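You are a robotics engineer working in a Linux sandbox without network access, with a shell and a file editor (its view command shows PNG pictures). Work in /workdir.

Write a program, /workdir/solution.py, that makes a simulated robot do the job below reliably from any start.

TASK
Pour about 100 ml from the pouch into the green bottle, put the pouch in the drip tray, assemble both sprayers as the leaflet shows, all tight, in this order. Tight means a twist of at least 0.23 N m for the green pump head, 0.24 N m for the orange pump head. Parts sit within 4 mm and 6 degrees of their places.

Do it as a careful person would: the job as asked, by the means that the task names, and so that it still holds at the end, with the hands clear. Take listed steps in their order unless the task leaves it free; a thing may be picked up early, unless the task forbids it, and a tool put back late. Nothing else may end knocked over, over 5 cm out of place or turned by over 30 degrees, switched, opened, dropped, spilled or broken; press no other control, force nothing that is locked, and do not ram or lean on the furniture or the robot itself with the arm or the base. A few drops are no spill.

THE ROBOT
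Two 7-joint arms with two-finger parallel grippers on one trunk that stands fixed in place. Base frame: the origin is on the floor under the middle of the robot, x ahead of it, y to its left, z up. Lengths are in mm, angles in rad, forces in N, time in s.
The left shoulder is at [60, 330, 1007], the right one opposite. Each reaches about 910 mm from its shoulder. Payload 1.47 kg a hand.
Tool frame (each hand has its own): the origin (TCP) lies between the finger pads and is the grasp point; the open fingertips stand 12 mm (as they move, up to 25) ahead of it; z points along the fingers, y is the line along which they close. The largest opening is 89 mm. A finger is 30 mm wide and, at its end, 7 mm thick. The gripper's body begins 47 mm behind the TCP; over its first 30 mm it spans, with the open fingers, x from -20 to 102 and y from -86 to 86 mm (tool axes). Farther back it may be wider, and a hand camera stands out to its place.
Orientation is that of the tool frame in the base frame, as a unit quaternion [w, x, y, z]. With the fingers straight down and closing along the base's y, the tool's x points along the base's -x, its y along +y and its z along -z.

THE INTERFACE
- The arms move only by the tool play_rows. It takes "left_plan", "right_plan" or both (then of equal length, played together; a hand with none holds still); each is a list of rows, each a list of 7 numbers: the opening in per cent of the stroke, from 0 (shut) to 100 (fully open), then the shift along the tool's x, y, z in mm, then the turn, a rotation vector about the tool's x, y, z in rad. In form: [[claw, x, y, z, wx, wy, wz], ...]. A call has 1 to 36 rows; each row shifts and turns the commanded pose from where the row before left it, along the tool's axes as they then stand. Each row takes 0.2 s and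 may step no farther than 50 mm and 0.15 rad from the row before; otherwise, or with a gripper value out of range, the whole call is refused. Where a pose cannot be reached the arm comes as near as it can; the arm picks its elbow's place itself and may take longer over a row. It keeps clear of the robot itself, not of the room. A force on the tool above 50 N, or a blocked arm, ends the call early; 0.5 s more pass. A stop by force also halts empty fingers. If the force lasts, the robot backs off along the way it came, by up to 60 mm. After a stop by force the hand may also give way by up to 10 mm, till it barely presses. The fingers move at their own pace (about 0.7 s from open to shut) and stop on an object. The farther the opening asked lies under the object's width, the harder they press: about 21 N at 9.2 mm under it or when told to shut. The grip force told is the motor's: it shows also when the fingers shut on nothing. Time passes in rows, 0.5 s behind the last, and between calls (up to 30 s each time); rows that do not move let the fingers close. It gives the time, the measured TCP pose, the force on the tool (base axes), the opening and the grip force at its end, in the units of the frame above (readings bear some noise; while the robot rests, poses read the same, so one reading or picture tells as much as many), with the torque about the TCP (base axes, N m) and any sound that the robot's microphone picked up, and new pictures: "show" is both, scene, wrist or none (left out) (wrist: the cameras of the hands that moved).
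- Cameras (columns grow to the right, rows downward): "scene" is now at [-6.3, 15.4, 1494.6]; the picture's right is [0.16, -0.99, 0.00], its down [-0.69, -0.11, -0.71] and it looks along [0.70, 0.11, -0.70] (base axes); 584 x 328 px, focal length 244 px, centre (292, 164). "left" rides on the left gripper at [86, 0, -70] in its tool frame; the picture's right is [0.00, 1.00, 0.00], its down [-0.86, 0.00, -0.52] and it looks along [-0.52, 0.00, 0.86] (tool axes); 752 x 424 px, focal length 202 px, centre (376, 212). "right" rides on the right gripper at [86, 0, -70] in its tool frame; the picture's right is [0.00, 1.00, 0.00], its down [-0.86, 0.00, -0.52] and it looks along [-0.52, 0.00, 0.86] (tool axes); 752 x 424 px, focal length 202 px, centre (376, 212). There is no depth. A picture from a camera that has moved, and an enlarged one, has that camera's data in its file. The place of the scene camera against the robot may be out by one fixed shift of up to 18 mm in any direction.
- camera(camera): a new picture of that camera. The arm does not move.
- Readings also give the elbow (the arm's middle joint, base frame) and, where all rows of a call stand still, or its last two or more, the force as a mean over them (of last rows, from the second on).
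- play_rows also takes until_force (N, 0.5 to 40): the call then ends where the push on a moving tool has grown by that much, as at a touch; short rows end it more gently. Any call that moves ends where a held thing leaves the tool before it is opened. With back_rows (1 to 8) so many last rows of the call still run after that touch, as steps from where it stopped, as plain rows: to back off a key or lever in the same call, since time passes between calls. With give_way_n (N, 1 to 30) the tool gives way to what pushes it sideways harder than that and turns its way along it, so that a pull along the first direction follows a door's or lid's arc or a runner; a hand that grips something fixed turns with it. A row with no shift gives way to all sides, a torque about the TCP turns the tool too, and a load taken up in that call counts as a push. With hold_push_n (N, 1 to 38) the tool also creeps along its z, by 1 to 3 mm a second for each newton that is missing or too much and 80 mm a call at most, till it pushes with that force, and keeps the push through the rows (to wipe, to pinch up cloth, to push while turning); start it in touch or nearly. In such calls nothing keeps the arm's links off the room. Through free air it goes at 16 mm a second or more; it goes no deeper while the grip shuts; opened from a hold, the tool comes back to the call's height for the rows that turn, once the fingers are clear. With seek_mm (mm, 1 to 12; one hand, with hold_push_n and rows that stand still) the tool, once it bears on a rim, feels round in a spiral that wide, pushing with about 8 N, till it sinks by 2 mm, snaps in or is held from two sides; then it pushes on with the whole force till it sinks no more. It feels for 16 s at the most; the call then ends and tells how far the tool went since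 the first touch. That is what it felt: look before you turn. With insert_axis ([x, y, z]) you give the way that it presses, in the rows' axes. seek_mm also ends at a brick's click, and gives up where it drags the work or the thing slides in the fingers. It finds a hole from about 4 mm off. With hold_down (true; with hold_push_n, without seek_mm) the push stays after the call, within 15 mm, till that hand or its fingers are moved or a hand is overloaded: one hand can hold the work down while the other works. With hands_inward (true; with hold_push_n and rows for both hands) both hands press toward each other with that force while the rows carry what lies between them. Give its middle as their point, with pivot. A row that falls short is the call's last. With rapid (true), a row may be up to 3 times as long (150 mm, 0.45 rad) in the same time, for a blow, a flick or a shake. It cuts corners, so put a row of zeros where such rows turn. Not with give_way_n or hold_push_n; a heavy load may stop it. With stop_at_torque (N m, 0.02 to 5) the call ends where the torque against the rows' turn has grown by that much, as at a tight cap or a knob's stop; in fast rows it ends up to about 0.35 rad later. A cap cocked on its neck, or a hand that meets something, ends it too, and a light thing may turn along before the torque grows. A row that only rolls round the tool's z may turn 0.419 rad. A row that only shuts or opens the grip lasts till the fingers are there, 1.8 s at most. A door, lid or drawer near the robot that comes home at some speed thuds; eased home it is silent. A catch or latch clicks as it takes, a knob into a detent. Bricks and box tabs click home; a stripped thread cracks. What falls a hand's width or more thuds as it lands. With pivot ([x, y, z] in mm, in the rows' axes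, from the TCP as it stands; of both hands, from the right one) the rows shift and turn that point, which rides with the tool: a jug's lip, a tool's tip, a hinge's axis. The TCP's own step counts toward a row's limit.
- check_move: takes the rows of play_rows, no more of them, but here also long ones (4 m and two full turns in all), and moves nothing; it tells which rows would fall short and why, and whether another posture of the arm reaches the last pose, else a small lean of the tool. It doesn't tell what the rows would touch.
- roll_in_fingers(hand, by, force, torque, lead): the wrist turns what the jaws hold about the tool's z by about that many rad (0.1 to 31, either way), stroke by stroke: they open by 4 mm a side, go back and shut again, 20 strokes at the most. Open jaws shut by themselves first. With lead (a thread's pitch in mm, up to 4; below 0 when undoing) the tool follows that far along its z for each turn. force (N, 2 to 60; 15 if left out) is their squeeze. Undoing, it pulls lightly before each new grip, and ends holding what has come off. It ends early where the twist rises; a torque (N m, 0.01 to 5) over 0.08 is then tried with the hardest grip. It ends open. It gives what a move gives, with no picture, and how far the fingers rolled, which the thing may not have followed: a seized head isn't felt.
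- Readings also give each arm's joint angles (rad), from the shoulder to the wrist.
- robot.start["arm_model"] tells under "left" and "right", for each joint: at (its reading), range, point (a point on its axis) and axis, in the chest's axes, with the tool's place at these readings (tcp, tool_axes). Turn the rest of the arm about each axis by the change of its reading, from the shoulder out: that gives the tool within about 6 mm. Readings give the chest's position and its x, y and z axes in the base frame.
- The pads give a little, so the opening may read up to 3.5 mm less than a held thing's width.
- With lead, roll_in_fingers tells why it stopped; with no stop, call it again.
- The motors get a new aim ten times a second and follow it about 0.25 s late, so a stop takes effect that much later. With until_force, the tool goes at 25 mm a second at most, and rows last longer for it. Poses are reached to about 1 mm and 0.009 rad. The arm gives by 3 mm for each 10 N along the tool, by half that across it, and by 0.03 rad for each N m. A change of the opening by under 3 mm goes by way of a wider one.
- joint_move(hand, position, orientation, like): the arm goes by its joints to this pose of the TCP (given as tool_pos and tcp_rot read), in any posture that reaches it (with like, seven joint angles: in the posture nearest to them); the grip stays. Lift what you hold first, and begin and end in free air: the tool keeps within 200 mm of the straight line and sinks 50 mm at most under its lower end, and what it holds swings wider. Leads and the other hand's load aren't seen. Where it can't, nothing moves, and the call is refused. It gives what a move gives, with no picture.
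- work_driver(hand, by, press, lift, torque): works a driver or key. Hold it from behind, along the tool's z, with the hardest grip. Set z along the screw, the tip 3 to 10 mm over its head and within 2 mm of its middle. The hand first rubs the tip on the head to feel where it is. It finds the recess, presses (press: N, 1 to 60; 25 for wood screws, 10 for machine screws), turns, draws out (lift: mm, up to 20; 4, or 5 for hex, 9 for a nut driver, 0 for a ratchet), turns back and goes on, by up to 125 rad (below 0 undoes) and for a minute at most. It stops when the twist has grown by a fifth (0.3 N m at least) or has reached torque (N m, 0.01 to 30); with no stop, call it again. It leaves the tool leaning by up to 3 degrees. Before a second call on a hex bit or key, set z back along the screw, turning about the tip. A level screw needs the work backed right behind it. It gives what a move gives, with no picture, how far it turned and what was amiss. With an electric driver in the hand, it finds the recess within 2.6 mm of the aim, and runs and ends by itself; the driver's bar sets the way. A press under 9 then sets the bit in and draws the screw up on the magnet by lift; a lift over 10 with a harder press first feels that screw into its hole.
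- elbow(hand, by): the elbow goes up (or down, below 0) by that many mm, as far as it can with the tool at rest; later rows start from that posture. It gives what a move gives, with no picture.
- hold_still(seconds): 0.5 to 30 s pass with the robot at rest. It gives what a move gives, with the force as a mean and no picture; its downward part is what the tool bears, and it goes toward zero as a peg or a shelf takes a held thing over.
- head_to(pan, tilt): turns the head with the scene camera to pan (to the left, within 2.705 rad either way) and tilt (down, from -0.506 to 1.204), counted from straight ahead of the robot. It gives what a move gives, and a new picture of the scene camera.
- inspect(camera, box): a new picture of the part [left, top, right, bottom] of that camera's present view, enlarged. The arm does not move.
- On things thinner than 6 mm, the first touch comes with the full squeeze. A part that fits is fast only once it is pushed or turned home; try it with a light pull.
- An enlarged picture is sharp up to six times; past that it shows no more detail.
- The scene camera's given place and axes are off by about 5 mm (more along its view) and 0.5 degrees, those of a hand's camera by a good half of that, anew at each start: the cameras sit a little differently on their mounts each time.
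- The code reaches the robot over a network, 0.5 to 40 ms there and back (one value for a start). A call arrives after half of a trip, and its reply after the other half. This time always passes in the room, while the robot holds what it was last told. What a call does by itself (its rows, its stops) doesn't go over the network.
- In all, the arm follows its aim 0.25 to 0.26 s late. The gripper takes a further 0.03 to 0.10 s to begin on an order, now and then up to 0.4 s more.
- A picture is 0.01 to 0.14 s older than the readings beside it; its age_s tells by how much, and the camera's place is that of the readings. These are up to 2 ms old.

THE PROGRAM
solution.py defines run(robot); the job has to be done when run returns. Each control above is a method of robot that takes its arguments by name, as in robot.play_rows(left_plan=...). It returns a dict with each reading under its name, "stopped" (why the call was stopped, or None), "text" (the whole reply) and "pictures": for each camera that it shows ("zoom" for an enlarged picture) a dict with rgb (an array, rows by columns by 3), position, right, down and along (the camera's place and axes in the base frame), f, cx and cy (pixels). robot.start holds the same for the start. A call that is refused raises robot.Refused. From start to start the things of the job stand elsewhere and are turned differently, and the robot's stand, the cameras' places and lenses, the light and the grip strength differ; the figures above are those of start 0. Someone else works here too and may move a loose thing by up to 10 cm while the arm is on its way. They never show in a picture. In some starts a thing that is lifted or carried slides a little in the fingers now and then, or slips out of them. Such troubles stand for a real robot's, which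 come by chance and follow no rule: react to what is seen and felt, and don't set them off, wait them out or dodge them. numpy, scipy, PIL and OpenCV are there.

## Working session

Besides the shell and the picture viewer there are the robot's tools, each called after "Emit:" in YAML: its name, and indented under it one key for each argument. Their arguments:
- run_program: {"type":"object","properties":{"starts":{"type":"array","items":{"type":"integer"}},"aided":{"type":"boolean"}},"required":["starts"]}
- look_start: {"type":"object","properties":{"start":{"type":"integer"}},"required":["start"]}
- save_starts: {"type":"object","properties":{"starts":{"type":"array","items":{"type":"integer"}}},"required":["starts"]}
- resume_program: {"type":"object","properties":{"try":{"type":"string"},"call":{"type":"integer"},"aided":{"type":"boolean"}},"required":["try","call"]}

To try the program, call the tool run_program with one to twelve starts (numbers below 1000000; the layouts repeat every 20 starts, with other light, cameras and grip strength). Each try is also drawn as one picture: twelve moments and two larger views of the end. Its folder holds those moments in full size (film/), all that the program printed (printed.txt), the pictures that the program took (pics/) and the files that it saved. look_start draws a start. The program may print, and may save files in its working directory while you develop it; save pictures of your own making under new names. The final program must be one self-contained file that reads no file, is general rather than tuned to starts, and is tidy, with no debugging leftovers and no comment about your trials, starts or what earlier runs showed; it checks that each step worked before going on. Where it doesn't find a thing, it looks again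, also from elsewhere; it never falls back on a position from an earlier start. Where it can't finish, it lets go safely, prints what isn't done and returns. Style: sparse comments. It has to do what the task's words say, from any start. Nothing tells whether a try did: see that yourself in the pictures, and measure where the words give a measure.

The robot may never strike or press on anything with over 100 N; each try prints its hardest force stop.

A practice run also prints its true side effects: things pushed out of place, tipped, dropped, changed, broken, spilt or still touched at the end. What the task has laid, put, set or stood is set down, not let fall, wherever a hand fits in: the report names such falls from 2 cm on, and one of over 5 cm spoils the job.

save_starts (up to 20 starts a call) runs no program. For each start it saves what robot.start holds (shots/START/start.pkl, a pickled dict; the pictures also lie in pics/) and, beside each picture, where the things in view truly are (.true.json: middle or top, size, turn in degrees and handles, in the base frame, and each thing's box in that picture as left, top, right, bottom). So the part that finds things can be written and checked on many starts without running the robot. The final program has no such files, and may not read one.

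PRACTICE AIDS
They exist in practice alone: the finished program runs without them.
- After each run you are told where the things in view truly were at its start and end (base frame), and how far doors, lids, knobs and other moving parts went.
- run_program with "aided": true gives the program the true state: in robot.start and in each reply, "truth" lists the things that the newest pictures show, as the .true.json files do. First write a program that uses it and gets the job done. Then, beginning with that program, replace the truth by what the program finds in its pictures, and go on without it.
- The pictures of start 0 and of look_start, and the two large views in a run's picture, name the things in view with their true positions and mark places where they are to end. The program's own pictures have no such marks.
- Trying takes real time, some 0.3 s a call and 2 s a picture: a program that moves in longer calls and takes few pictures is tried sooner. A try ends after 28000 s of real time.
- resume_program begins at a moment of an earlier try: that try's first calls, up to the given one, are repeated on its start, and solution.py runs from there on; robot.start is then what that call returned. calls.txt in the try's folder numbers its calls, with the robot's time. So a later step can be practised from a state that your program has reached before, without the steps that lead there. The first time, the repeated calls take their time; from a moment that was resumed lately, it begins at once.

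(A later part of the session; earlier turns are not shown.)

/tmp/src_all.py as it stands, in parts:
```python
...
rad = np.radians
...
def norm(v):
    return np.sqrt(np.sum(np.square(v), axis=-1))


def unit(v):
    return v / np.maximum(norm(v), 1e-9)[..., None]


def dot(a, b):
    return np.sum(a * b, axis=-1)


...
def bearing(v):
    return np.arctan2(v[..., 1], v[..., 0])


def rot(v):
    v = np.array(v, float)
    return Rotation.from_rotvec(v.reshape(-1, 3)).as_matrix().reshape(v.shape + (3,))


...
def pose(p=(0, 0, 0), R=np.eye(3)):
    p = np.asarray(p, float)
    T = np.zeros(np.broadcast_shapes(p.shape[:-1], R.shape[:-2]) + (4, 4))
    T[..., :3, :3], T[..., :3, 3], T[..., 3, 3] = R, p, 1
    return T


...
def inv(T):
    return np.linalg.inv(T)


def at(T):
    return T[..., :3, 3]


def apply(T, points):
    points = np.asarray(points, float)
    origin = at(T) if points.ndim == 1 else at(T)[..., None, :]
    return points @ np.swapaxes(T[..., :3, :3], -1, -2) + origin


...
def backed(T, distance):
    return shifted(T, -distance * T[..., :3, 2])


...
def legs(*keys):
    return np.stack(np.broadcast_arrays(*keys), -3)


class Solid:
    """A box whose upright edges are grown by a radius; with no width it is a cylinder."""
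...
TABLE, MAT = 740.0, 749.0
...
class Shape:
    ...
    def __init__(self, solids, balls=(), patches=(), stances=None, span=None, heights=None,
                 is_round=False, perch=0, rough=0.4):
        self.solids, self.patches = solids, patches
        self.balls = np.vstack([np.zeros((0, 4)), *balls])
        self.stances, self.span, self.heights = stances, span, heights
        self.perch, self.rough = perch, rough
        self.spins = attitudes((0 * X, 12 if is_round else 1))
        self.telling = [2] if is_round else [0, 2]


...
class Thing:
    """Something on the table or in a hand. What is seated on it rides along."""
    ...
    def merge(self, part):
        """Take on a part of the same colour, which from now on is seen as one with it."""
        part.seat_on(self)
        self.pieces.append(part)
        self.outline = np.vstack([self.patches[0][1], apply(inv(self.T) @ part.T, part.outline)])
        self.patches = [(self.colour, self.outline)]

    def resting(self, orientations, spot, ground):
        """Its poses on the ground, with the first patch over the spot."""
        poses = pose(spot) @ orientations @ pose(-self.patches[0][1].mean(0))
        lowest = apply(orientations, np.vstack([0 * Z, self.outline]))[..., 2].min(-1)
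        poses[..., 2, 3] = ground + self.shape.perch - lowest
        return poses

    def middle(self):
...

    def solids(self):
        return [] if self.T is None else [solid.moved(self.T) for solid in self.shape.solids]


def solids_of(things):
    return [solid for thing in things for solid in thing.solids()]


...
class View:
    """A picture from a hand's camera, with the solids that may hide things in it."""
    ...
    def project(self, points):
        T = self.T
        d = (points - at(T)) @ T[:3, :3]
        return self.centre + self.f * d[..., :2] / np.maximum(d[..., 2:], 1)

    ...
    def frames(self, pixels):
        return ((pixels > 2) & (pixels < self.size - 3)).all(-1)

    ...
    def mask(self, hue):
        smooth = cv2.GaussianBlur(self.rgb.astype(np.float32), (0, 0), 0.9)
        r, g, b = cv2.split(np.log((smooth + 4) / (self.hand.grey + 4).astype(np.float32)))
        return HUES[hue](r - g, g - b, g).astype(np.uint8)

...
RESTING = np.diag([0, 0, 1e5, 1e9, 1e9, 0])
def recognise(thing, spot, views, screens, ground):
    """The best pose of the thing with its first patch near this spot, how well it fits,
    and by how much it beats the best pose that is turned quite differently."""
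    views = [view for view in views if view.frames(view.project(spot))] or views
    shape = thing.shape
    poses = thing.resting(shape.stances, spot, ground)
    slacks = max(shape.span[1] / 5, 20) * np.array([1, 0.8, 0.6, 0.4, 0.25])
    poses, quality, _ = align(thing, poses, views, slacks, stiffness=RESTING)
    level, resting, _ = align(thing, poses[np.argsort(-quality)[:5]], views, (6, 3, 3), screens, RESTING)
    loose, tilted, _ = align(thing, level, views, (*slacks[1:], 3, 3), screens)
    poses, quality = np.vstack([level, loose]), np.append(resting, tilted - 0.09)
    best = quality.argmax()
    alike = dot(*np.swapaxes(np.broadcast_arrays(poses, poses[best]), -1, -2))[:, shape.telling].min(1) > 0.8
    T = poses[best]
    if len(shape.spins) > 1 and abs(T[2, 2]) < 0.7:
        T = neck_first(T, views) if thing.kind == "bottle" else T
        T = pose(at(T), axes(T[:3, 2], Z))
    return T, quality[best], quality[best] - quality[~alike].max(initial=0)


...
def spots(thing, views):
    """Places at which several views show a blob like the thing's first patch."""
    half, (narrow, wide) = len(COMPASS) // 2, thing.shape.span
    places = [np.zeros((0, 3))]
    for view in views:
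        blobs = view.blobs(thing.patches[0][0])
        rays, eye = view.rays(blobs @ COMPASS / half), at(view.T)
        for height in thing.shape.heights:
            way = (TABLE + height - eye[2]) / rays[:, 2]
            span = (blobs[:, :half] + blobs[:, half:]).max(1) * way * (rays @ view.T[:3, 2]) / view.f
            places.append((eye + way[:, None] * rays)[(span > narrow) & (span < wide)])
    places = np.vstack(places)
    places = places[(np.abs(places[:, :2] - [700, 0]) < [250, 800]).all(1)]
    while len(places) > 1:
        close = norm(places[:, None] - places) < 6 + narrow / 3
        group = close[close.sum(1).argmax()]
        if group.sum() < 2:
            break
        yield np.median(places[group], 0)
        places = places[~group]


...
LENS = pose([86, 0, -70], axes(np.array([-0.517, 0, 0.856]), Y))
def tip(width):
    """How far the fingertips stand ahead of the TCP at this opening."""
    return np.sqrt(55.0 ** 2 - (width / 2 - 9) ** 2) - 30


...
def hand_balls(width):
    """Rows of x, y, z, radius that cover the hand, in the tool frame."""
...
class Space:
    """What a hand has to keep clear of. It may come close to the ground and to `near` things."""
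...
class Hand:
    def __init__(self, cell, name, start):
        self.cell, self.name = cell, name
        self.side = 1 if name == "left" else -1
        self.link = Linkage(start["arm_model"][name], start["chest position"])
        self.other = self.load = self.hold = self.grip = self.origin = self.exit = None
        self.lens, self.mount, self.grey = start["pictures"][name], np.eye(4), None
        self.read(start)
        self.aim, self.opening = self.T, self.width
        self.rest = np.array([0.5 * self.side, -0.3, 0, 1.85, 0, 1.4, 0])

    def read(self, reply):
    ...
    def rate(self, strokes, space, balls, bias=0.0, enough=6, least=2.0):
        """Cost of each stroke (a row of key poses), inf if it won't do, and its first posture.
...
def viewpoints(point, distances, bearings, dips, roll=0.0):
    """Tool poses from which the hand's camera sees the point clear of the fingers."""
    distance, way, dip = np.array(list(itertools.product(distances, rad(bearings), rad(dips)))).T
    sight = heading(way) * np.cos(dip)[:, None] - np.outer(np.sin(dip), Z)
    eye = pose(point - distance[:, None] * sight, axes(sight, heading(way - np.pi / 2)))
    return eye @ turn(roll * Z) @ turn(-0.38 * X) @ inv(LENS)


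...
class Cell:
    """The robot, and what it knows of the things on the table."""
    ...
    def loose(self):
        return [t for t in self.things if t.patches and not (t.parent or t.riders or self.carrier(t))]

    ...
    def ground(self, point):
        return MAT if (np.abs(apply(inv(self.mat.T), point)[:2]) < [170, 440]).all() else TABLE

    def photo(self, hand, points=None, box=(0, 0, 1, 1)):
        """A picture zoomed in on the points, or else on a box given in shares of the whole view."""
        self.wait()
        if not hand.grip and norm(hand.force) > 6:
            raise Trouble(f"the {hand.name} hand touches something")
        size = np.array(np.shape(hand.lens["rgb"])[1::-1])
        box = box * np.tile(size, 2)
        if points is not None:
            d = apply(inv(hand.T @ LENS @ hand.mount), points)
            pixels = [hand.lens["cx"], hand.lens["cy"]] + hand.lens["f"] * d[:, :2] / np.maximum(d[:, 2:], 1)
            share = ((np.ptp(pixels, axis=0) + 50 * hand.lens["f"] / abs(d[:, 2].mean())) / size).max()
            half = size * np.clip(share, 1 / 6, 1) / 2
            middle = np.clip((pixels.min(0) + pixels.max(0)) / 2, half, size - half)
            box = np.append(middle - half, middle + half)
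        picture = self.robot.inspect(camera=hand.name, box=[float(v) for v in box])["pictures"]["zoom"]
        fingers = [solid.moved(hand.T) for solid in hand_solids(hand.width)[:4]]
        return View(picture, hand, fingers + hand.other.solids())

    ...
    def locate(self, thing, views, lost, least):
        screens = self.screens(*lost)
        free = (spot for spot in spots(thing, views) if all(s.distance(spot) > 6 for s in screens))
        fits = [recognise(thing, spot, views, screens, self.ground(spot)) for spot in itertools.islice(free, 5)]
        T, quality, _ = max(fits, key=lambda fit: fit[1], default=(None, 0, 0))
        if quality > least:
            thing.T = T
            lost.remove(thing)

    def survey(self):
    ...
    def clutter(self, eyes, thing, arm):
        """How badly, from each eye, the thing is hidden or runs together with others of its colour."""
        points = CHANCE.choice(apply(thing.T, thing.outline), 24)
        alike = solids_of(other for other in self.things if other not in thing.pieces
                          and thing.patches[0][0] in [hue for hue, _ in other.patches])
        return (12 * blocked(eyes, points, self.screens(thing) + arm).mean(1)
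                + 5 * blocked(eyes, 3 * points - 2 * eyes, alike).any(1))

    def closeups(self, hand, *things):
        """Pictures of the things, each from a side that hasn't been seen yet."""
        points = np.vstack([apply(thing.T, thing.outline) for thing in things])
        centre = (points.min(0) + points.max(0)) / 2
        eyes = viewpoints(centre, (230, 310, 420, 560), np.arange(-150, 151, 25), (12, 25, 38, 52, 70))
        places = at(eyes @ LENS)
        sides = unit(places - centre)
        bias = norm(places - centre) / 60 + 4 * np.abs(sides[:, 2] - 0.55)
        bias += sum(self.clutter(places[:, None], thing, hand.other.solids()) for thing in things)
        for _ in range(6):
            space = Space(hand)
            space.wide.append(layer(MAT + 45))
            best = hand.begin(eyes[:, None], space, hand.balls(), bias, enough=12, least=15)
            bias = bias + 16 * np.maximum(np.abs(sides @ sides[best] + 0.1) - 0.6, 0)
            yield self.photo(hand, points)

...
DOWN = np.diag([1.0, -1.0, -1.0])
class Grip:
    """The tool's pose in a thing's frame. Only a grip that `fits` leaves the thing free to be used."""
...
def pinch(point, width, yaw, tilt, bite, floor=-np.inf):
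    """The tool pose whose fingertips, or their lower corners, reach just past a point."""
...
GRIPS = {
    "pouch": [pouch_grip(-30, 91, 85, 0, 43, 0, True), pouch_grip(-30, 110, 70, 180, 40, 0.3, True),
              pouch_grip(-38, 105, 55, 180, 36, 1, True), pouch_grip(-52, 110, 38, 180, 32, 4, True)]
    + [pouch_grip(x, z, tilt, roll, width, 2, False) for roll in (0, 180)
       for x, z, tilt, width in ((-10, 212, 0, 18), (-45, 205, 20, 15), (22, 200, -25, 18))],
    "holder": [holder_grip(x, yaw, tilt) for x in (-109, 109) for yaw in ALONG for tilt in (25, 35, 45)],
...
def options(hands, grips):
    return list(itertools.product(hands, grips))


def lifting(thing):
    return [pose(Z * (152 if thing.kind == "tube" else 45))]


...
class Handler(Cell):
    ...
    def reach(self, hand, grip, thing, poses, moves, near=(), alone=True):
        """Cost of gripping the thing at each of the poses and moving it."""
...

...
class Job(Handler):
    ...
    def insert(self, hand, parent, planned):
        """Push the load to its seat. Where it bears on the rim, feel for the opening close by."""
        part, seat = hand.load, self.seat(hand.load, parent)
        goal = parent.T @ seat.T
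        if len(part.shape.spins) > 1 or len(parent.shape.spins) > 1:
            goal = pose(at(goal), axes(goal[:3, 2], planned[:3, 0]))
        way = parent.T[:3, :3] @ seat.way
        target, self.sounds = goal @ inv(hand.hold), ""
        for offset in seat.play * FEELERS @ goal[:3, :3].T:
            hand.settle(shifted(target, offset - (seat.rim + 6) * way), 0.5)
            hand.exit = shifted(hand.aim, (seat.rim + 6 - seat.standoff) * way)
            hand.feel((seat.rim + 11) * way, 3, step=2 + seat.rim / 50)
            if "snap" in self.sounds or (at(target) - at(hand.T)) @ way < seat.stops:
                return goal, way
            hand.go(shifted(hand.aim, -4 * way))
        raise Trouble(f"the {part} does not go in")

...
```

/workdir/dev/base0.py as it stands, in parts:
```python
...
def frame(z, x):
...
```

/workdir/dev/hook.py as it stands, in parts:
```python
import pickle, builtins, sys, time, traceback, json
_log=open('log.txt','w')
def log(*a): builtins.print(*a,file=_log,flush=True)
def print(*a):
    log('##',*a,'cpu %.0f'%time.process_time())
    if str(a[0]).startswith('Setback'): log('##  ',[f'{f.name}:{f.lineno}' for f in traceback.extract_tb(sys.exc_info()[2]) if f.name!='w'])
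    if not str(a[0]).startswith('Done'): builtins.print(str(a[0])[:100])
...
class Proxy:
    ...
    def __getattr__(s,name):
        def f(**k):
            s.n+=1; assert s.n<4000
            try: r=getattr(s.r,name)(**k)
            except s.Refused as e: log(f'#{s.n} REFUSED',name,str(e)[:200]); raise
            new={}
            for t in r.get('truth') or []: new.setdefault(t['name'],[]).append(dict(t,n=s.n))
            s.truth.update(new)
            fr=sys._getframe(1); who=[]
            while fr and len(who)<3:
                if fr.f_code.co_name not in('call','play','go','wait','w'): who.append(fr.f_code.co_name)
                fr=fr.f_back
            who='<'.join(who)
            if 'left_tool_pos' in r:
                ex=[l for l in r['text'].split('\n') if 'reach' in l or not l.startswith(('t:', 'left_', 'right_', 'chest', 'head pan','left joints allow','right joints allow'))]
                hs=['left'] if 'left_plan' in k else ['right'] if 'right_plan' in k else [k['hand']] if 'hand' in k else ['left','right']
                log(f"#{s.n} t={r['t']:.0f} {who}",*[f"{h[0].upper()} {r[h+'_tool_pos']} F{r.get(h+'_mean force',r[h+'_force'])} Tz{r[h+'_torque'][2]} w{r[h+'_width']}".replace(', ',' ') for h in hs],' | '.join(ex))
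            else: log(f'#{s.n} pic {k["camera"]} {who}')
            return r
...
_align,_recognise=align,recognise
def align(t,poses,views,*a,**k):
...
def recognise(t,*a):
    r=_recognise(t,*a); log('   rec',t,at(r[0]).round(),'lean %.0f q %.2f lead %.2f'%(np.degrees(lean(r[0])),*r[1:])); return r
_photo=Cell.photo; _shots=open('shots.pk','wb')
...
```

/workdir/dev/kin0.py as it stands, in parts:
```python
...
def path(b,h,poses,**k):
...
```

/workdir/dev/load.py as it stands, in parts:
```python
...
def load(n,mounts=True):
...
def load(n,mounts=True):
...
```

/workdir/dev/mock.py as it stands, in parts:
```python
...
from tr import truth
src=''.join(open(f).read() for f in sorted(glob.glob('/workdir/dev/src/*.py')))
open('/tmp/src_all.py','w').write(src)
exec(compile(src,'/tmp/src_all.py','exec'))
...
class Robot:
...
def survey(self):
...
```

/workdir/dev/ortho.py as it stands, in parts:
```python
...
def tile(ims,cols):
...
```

View /workdir/runs/045_start11/film.png

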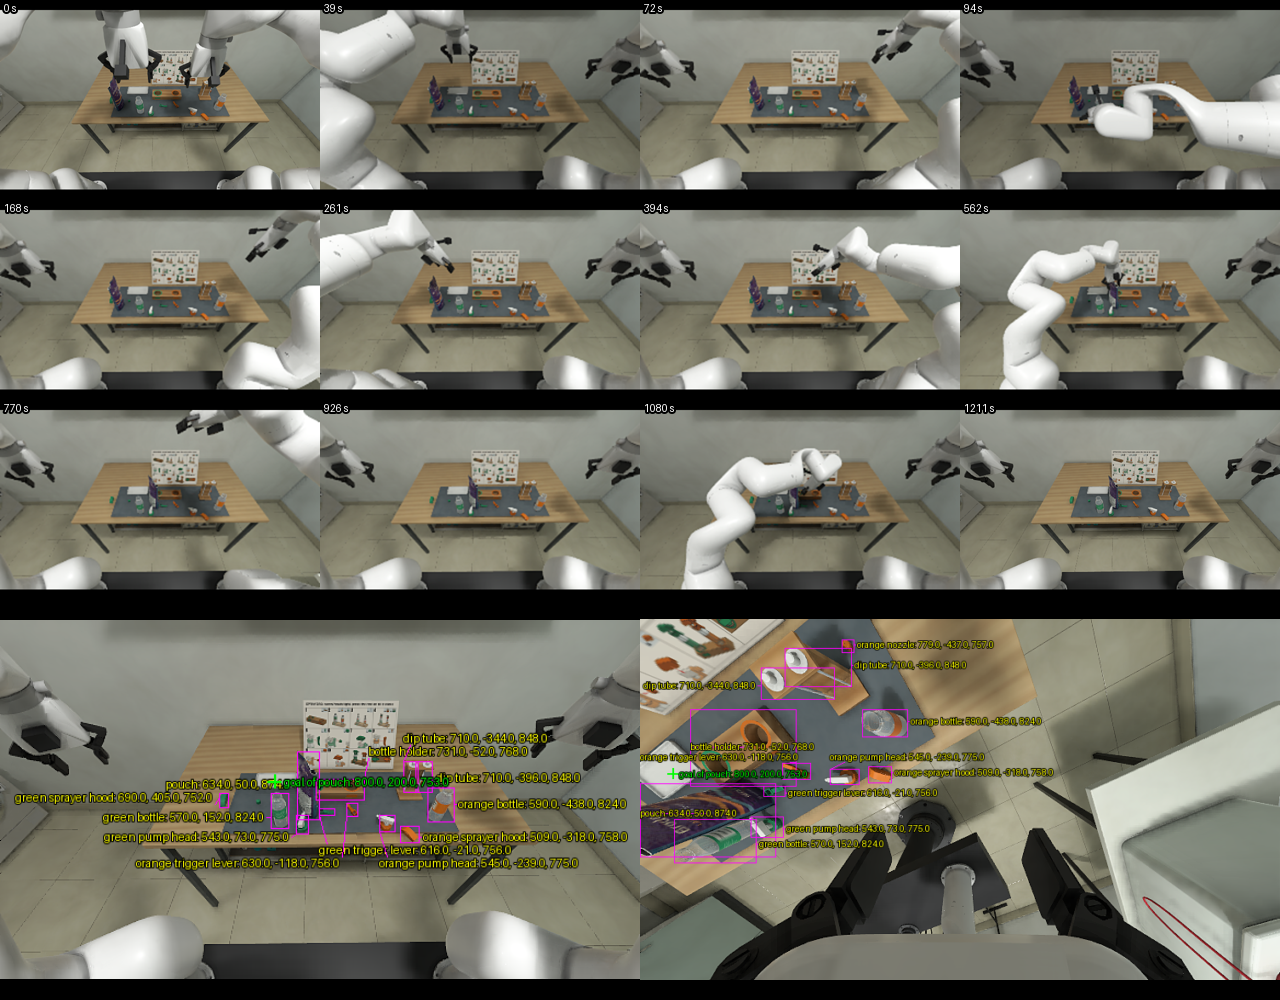

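```bash
cd /workdir; cat > dev/rl.py <<'E'
import pickle,glob,sys,time,os
src=''.join(open(f).read() for f in sorted(glob.glob('/workdir/dev/src/*.py')))
open('/tmp/src_all.py','w').write(src)
exec(compile(src,'/tmp/src_all.py','exec'))
np.set_printoptions(precision=2,suppress=True,linewidth=200)
class H: pass
def shots(run):
    d=glob.glob(f'/workdir/runs/{run:03d}_*')[0]; f=open(d+'/shots.pk','rb'); S=[]
    try:
        while 1: S.append(pickle.load(f))
    except EOFError: pass
    files=sorted(glob.glob(d+'/pics/*_zoom.png'),key=lambda p:int(os.path.basename(p).split('_')[0]))
    V={}
    for s,p in zip(S,files):
        v=View.__new__(View); v.rgb=cv2.imread(p)[...,::-1].copy(); v.given,v.f,v.centre=s['given'],s['f'],s['centre']; v.size=np.array(v.rgb.shape[1::-1])
        v.hand=H(); v.hand.name,v.hand.mount,v.hand.grey=s['hand'],s['mount'],s['grey']; v.screens=[Solid(*x) for x in s['screens']]; v.found={}; v.s=s; v.n=s['n']; v.file=p; V[s['n']]=v
    for v in V.values():
        if v.hand.grey is None: v.hand=next((w.hand for w in V.values() if w.hand.name==v.hand.name and w.hand.grey is not None),v.hand)
    return V
def things(v):
    out={}
    for k,T in v.s['T'].items():
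        t=Thing(*k.split()[::-1]); t.T=T; out[k]=t
    for k,ps in v.s['pieces'].items():
        for p in ps: out[k].merge(out[p])
    return out
def scr(W,*but): return solids_of(t for k,t in W.items() if k not in('mat','tray',*but,*[str(p) for b in but for p in W[b].pieces]))
def draw(v,thing=None,T=None,hue=None):
    im=v.rgb.copy()
    if hue: cv2.drawContours(im,cv2.findContours(v.mask(hue),cv2.RETR_LIST,cv2.CHAIN_APPROX_NONE)[0],-1,(255,255,0),1)
    if thing:
        for h,p in thing.patches: cv2.polylines(im,[cv2.convexHull((v.project(apply(thing.T if T is None else T,p))*16).astype(np.int32))],True,(0,255,255),1,cv2.LINE_AA,4)
    cv2.putText(im,str(v.n),(5,25),0,.9,(255,0,0),2); return im
def sheet(ims,cols=3,scale=.6,out='/tmp/s.png'):
    h,w=ims[0].shape[:2]; ims=[cv2.resize(i,(int(w*scale),int(h*scale)),interpolation=cv2.INTER_AREA) for i in ims]
    while len(ims)%cols: ims.append(0*ims[0])
    cv2.imwrite(out,np.vstack([np.hstack(ims[i:i+cols]) for i in range(0,len(ims),cols)])[...,::-1])
E
grep -n -B22 -m2 '== study pouch' runs/045_start11/log.txt | grep -E 'pic|rec|study pouch' | cut -c1-150 | tail -12; grep -E '^#[0-9]' runs/045_start11/log.txt | awk '{print $3}' | sort | uniq -c | sort -rn | head -20
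```

```text
504-#252 pic left photo<closeups<study
508-#256 pic left photo<closeups<study
512-#260 pic left photo<closeups<study
513-   rec pouch [625. 319. 749.] lean 0 q 0.75 lead 0.00
517-#264 pic left photo<closeups<study
518-   rec pouch [626. 319. 745.] lean 1 q 0.53 lead 0.08
519:== study pouch err [-0.7 -1.1 -3.4  0.4  0.9] tilt 0 age 0
560-#300 pic left photo<closeups<study
564-#304 pic left photo<closeups<study
567-#307 pic left photo<closeups<study
568-   rec pouch [633.  50. 749.] lean 0 q 0.75 lead 0.09
569:== study pouch err [  -1.7    2.1    0.4 -178.5    0. ] tilt 0 age 0
    285 jump<sweep<travel
    107 photo<tour<survey
    107 left
     71 right
     29 photo<closeups<study
     16 settle<set_down<take
     16 photo<confirm<seize
     16 photo<closeups<examine
     16 jump<sweep<sweep
     13 settle<clasp<seize
      8 withdraw<pick<take
      8 withdraw<let_go<set_down
      8 photo<examine<set_down
      8 jaws<withdraw<let_go
      8 jaws<seize<pick
      8 jaws<clasp<seize
      8 feel<set_down<take
      8 feel<clasp<seize
      3 sweep<travel<tour
      2 photo<closeups<confirm
```

```bash
cd /workdir/dev; cat > /tmp/a.py <<'E'
import sys; sys.path.insert(0,'/workdir/dev')
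from rl import *
V=shots(45)
ns=[252,256,260,264,300,304,307]
ks=sorted(V)
ims=[]
for n in ns+[ks[ks.index(307)+1],ks[ks.index(307)+2]]:
    W=things(V[ks[ks.index(264 if n<299 else 307)+1]]); ims.append(draw(V[n],W['pouch'],hue='purple'))
sheet(ims,3,.65)
E
python3 /tmp/a.py
```

```text
(no output)
```

View /tmp/s.png

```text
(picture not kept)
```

```bash
cd /workdir/dev; cat > /tmp/a.py <<'E'
import sys; sys.path.insert(0,'/workdir/dev')
from rl import *
V=shots(45)
ks=sorted(V)[:20]
t=Thing('bottle','orange'); t.T=pose([590,-438,749])
ims=[draw(V[n],t,hue='orange') for n in ks if V[n].frames(V[n].project(np.array([590,-438,826.])))]
print(len(ims))
sheet(ims,3,.65)
E
python3 /tmp/a.py
```

```text
9
```

View /tmp/s.png

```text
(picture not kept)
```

```bash
cd /workdir/dev; cat > ed.py <<'E'
def sub(f,*pairs):
    import glob
    p=glob.glob(f'/workdir/dev/src/{f}*.py')[0] if f[0].isdigit() else '/workdir/dev/'+f
    s=open(p).read()
    for a,b in zip(pairs[::2],pairs[1::2]):
        assert s.count(a)==1,(s.count(a),a)
        s=s.replace(a,b)
    open(p,'w').write(s)
E
python3 - <<'E'
from ed import sub
sub('20','''        lowest = apply(orientations, np.vstack([0 * Z, self.outline]))[..., 2].min(-1)
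        poses[..., 2, 3] = ground + self.shape.perch - lowest
        return poses
''','''        poses[..., 2, 3] += ground - self.footing(poses)
        return poses

    def footing(self, poses):
        """The height of the ground that would bear it at each pose."""
        return apply(poses, np.vstack([0 * Z, self.outline]))[..., 2].min(-1) - self.shape.perch
''','''        self.telling = [2] if is_round else [0, 2]
''','''        self.is_round = is_round

    def alike(self, A, B):
        """Whether the thing is turned about the same way at these poses."""
        return (A * B)[..., :3, [2] if self.is_round else [0, 2]].sum(-2).min(-1) > 0.8
''')
sub('35','''    level, resting, _ = align(thing, poses[np.argsort(-quality)[:5]], views, (6, 3, 3), screens, RESTING)
''','''    poses = poses[np.argsort(-quality)]
    distinct = ~np.tril(shape.alike(poses[:, None], poses), -1).any(1)
    level, resting, _ = align(thing, poses[distinct][:5], views, (6, 3, 3), screens, RESTING)
''','''    best = quality.argmax()
    alike = dot(*np.swapaxes(np.broadcast_arrays(poses, poses[best]), -1, -2))[:, shape.telling].min(1) > 0.8
    T = poses[best]
    if len(shape.spins) > 1 and abs(T[2, 2]) < 0.7:
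''','''    quality -= 0.02 * np.maximum(np.abs(thing.footing(poses) - MAT) - 13, 0)
    T = poses[quality.argmax()]
    lead = quality.max() - quality[~shape.alike(poses, T)].max(initial=0)
    if shape.is_round and abs(T[2, 2]) < 0.7:
''','''    return T, quality[best], quality[best] - quality[~alike].max(initial=0)''','''    return T, quality.max(), lead''',
'''[700, 0]) < [250, 800]''','''[680, 0]) < [230, 800]''')
sub('60','''        fits = [recognise(thing, spot, views, screens, self.ground(spot)) for spot in itertools.islice(free, 5)]
        T, quality, _ = max(fits, key=lambda fit: fit[1], default=(None, 0, 0))
        if quality > least:
            thing.T = T
            lost.remove(thing)
''','''        best = least
        for count, spot in enumerate(itertools.islice(free, 20)):
            T, quality, _ = recognise(thing, spot, views, screens, self.ground(spot))
            if quality > best:
                thing.T, best = T, quality
            if count >= 3 and best > 0.52:
                break
        if best > least:
            lost.remove(thing)
''','''            d = apply(inv(hand.T @ LENS @ hand.mount), points)
            pixels = [hand.lens["cx"], hand.lens["cy"]] + hand.lens["f"] * d[:, :2] / np.maximum(d[:, 2:], 1)
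            share = ((np.ptp(pixels, axis=0) + 50 * hand.lens["f"] / abs(d[:, 2].mean())) / size).max()
            half = size * np.clip(share, 1 / 6, 1) / 2
            middle = np.clip((pixels.min(0) + pixels.max(0)) / 2, half, size - half)
            box = np.append(middle - half, middle + half)
        picture = self.robot.inspect(camera=hand.name, box=[float(v) for v in box])["pictures"]["zoom"]
''','''            shares = hand.frame(hand.T, np.vstack([points + 25 * v for v in (X, Y, Z, -X, -Y, -Z)]))
            half = np.clip(np.ptp(shares, axis=0).max(), 1 / 6, 1) / 2
            middle = np.clip((shares.min(0) + shares.max(0)) / 2, half, 1 - half)
            box = np.append(middle - half, middle + half)
        box = (box * np.tile(hand.pixels, 2)).tolist()
        picture = self.robot.inspect(camera=hand.name, box=box)["pictures"]["zoom"]
''','''        size = np.array(np.shape(hand.lens["rgb"])[1::-1])
        box = box * np.tile(size, 2)
''','','''        bias += sum(self.clutter(''','''        bias += 10 * (np.abs(hand.frame(eyes, points) - 0.5).max((1, 2)) > 0.47)
        bias += sum(self.clutter(''','''        eyes = viewpoints(centre, (230, 310, 420, 560), np.arange(-150, 151, 25), (12, 25, 38, 52, 70))
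''','''        eyes = viewpoints(centre + np.ptp(points[:, 2]) / 6 * Z, (230, 310, 420, 560),
                          np.arange(-150, 151, 25), (12, 25, 38, 52, 70))
''')
sub('50','''        self.read(start)
        self.aim,''','''        self.pixels = np.array(np.shape(self.lens["rgb"])[1::-1], float)
        self.read(start)
        self.aim,''','''    def solids(self):
        return [s.moved''','''    def frame(self, T, points):
        """Where the camera shows the points with the tool at this pose, in shares of its picture."""
        d = apply(inv(T @ LENS @ self.mount), points)
        return ([self.lens["cx"], self.lens["cy"]] + self.lens["f"] * d[..., :2] / np.maximum(d[..., 2:], 1)) / self.pixels

    def solids(self):
        return [s.moved''')
sub('80','len(part.shape.spins) > 1 or len(parent.shape.spins) > 1','part.shape.is_round or parent.shape.is_round')
sub('hook.py','''t={r['t']:.0f} {who}"''','''t={r['t']:.0f} {who} ~{time.time()-t0:.1f}"''','''{k["camera"]} {who}')''','''{k["camera"]} {who} ~{time.time()-t0:.1f}')''','''s.n+=1; assert s.n<4000''','''s.n+=1; assert s.n<4000; t0=time.time()''',
'''    r=_recognise(t,*a); log(''','''    r=_recognise(t,*a); (r[1]>.3 or sys._getframe(1).f_code.co_name=='study') and log(''',"'cpu %.0f'%time.process_time())","'cpu %.0f wall %.0f'%(time.process_time(),time.time()-_t0))","_log=open(","_t0=time.time(); _log=open(")
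E
cat > /tmp/b.py <<'E'
import sys; sys.path.insert(0,'/workdir/dev')
from mock import *
from builtins import print
Cell.tour=lambda s,k:[]
for n in range(int(sys.argv[1]),int(sys.argv[2])):
    r=Robot(n); j=Job(r); j.survey(); al=j.things[:]
    out=[]
    for t in j.loose():
        if t.kind in('tube',): continue
        j.things=[o for o in al if o.kind in('mat','stand','tray','tube') or o is t]
        c=np.array([j.reach(*ch,t,t.T[None],lifting(t))[0] for ch in options(j.hands,GRIPS[t.kind])])
        if np.isfinite(c).sum()<2: out.append(f'{t} {at(t.T)[:2].round()} yaw {np.degrees(bearing(t.T[:3,0])):.0f} n={np.isfinite(c).sum()} {c.min():.1f};')
    if out: print(n,'stand',at(j.stand.T)[1],*out)
E
OMP_NUM_THREADS=1 timeout 500 python3 /tmp/b.py 0 40
```

```text
2 stand -367.0 orange hood [ 768. -242.] yaw 88 n=0 inf;
4 stand -270.0 orange hood [ 754. -362.] yaw -47 n=0 inf;
6 stand -323.0 orange trigger [ 807. -265.] yaw 120 n=0 inf;
7 stand -170.0 orange hood [805. -81.] yaw 132 n=0 inf;
10 stand -320.0 orange hood [ 774. -363.] yaw 86 n=0 inf;
12 stand -301.0 orange hood [ 803. -249.] yaw -106 n=0 inf;
22 stand -367.0 orange hood [ 768. -242.] yaw 88 n=0 inf;
24 stand -270.0 orange hood [ 754. -362.] yaw -47 n=0 inf;
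27 stand -170.0 orange hood [805. -81.] yaw 132 n=0 inf;
30 stand -320.0 orange hood [ 774. -363.] yaw 86 n=0 inf;
32 stand -301.0 orange hood [ 803. -249.] yaw -106 n=0 inf;
```

```bash
cd /workdir/dev; cat > /tmp/c.py <<'E'
import sys; sys.path.insert(0,'/workdir/dev')
from mock import *
from builtins import print
Cell.tour=lambda s,k:[]
for n,k in((2,'hood'),(4,'hood'),(6,'trigger'),(7,'hood'),(10,'hood'),(12,'hood')):
    r=Robot(n); j=Job(r); j.survey(); t=j.parts[k,'orange']
    j.things=[o for o in j.things if o.kind in('mat','stand','tray','tube') or o is t]
    print(n,at(t.T),at(j.stand.T))
    for h in j.hands:
      for yaw in range(0,180,15):
        w=max(61*abs(np.sin(rad(yaw)))+23*abs(np.cos(rad(yaw))),0) if 40<yaw<140 else 23/abs(np.cos(rad(yaw)))+30*abs(np.tan(rad(yaw)))
        ok=[(f,tl) for f in(0,180) for tl in range(-70,71,10) if np.isfinite(j.reach(h,Grip(pinch([0,0,8],w,yaw+f,tl,4),w,spare=12),t,t.T[None],lifting(t))[0])]
        if ok: print('  ',h.name,yaw,' '.join(f"{'ab'[f>0]}{tl}" for f,tl in ok))
E
OMP_NUM_THREADS=1 timeout 500 python3 /tmp/c.py
```

```text
2 [ 768. -242.  749.] [ 711.5 -367.   749. ]
   right 0 a10
   right 15 a-30 a-20 a-10 b10 b20 b30
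   right 30 a-40 a-30 a-20 a-10 b10 b20 b30 b40 b50 b60 b70
   right 45 a-40 a-30 a-20 a-10 a0 b0 b10 b20 b30 b40 b50 b60 b70
   right 60 a-40 a-30 a-20 a-10 b10 b20 b30 b40 b50 b60 b70
   right 75 a-40 b40 b50 b60 b70
   right 90 b0
   right 105 a-10 b0 b10
   right 120 a-20 a-10 a0 b0 b10 b20
   right 135 b0 b10
   right 150 b10
4 [ 754. -362.  749.] [ 710. -270.  749.]
   right 90 a50 a60 a70
   right 105 a30 a40 a50 a60 a70 b-40 b-30
   right 120 a10 a20 a40 a50 a60 a70 b-40 b-30 b-20 b-10
   right 135 b-30 b-20
   right 150 b-10
6 [ 807. -265.  749.] [ 709. -323.  749.]
   right 0 b50 b60 b70
7 [805. -81. 749.] [ 710. -170.  749.]
   left 0 b50 b60 b70
   left 15 b70
   left 165 a60 a70
   right 15 b60 b70
10 [ 774. -363.  749.] [ 710. -320.  749.]
12 [ 803. -249.  749.] [ 720. -301.  749.]
```

```bash
cd /workdir/dev; cat > /tmp/a.py <<'E'
import sys; sys.path.insert(0,'/workdir/dev')
from rl import *
V=shots(45)
S=pose([710.3,-370.3,749])
B=[([-30,-48,0],[38,48,10]),([20,-20,10],[34,20,150]),([-22,-48,150],[34,48,159])]
c=[]
for n,v in V.items():
    p=apply(S,[[0,0,0],[0,0,170],[0,60,0],[0,-60,0]])
    if v.frames(v.project(p)).all(): c.append((v.f/norm(at(v.T)-at(S)),n,np.degrees(bearing(at(S)-at(v.T))),unit(at(v.T)-at(S))[2]))
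c.sort(key=lambda x:x[2])
pick=[c[0],c[4],c[len(c)//2],c[-8],c[-4],c[-3],c[-2],c[-1]]
ims=[]
for _,n,*a in pick:
    v=V[n]; m=v.project(apply(S,[0,0,85])); r=130*v.f/((apply(S,[0,0,85])-at(v.T))@v.T[:3,2]); k=190/r
    im=cv2.warpAffine(v.rgb,np.array([[k,0,190-k*m[0]],[0,k,210-k*m[1]]]),(380,420),flags=cv2.INTER_CUBIC)
    for lo,hi in B:
        C=np.array(list(itertools.product(*zip(lo,hi)))); P=(v.project(apply(S,C))-m)*k+[190,210]
        for i,j in itertools.combinations(range(8),2):
            if (C[i]!=C[j]).sum()==1: cv2.line(im,tuple((P[i]*16).astype(int).tolist()),tuple((P[j]*16).astype(int).tolist()),(0,255,255),1,cv2.LINE_AA,4)
    ims.append(im)
sheet(ims,4,1)
E
python3 /tmp/a.py
```

```text
(no output)
```

View /tmp/s.png

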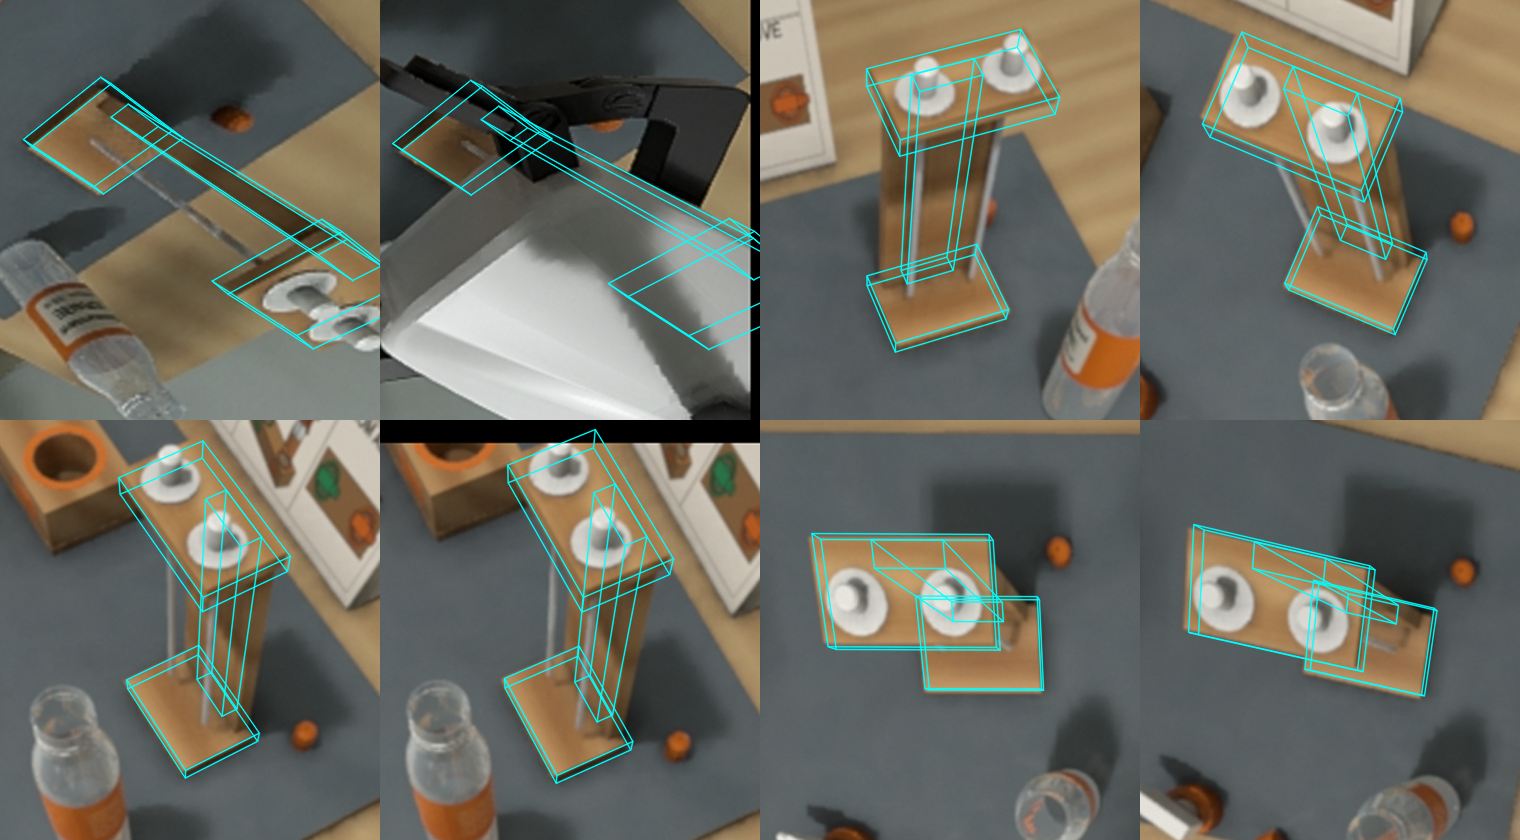

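```bash
cd /workdir/dev; cat > /tmp/c.py <<'E'
import sys; sys.path.insert(0,'/workdir/dev')
from mock import *
from builtins import print
Cell.tour=lambda s,k:[]
for n,k in((2,'hood'),(4,'hood'),(6,'trigger'),(7,'hood'),(10,'hood'),(12,'hood')):
    r=Robot(n); j=Job(r); j.survey(); t=j.parts[k,'orange']
    j.things=[o for o in j.things if o.kind in('mat','stand','tray','tube') or o is t]
    pts,w={'hood':([(-22,0,13),(-16,0,18),(0,0,19),(16,0,19),(25,0,18)],23),'trigger':([(-24,0,6),(22,0,6)],19)}[k]
    P=list(itertools.product(pts,(-10,0,10),(0,180),(0,-15,15,-30,30),range(-60,61,10),(0,-10,10,-20,20)))
    G=np.array([pose(p,rot(rad(f+y)*Z)@rot(rad(ro)*X)@rot(-rad(tl)*Y)@DOWN)@pose([a,0,4-tip(w)]) for p,a,f,y,tl,ro in P])
    bias=np.array([abs(y)/15+abs(ro)/7+abs(a)/20+abs(p[0])/30 for p,a,f,y,tl,ro in P])
    S=legs(t.T@backed(G,45),t.T@G,pose(45*Z)@t.T@G)
    for h in j.hands:
        c=h.rate(S,Space(h,(),[t],True),hand_balls(w+26),bias,enough=np.inf)[0]
        if np.isfinite(c).any(): print(n,h.name,np.isfinite(c).sum(),*[f'{P[i]} {c[i]:.1f};' for i in np.argsort(c)[:3]])
E
OMP_NUM_THREADS=1 timeout 500 python3 /tmp/c.py
```

```text
2 right 1148 ((0, 0, 19), 0, 0, 0, -10, -10) 1.6; ((0, 0, 19), 0, 0, 0, 0, -10) 1.6; ((0, 0, 19), 0, 0, 0, -20, -10) 1.9;
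4 right 415 ((16, 0, 19), 0, 0, 0, 0, 10) 2.1; ((0, 0, 19), 10, 0, 0, 0, 10) 2.2; ((25, 0, 18), 0, 0, 0, 0, 10) 2.4;
6 right 8 ((22, 0, 6), -10, 0, 0, -40, 0) 1.9; ((22, 0, 6), 10, 180, 0, 50, 0) 1.9; ((22, 0, 6), 10, 180, 0, 40, 0) 2.0;
7 left 444 ((0, 0, 19), 0, 180, 0, 50, 0) 0.6; ((0, 0, 19), 0, 180, 0, 60, 0) 0.8; ((0, 0, 19), 0, 180, 0, 40, 0) 0.9;
7 right 264 ((16, 0, 19), 0, 180, 15, 50, 0) 2.1; ((16, 0, 19), 0, 180, 15, 60, 0) 2.3; ((0, 0, 19), 0, 180, 15, 60, 0) 2.3;
10 right 24 ((-16, 0, 18), 10, 180, 0, -30, 10) 3.9; ((-22, 0, 13), 0, 180, -15, -40, 0) 3.9; ((-22, 0, 13), 0, 180, 0, -30, 10) 3.9;
12 right 48 ((0, 0, 19), 0, 180, 15, -30, -20) 5.4; ((0, 0, 19), 10, 180, 30, -30, -10) 5.6; ((-16, 0, 18), 0, 180, 30, -30, -10) 5.7;
```

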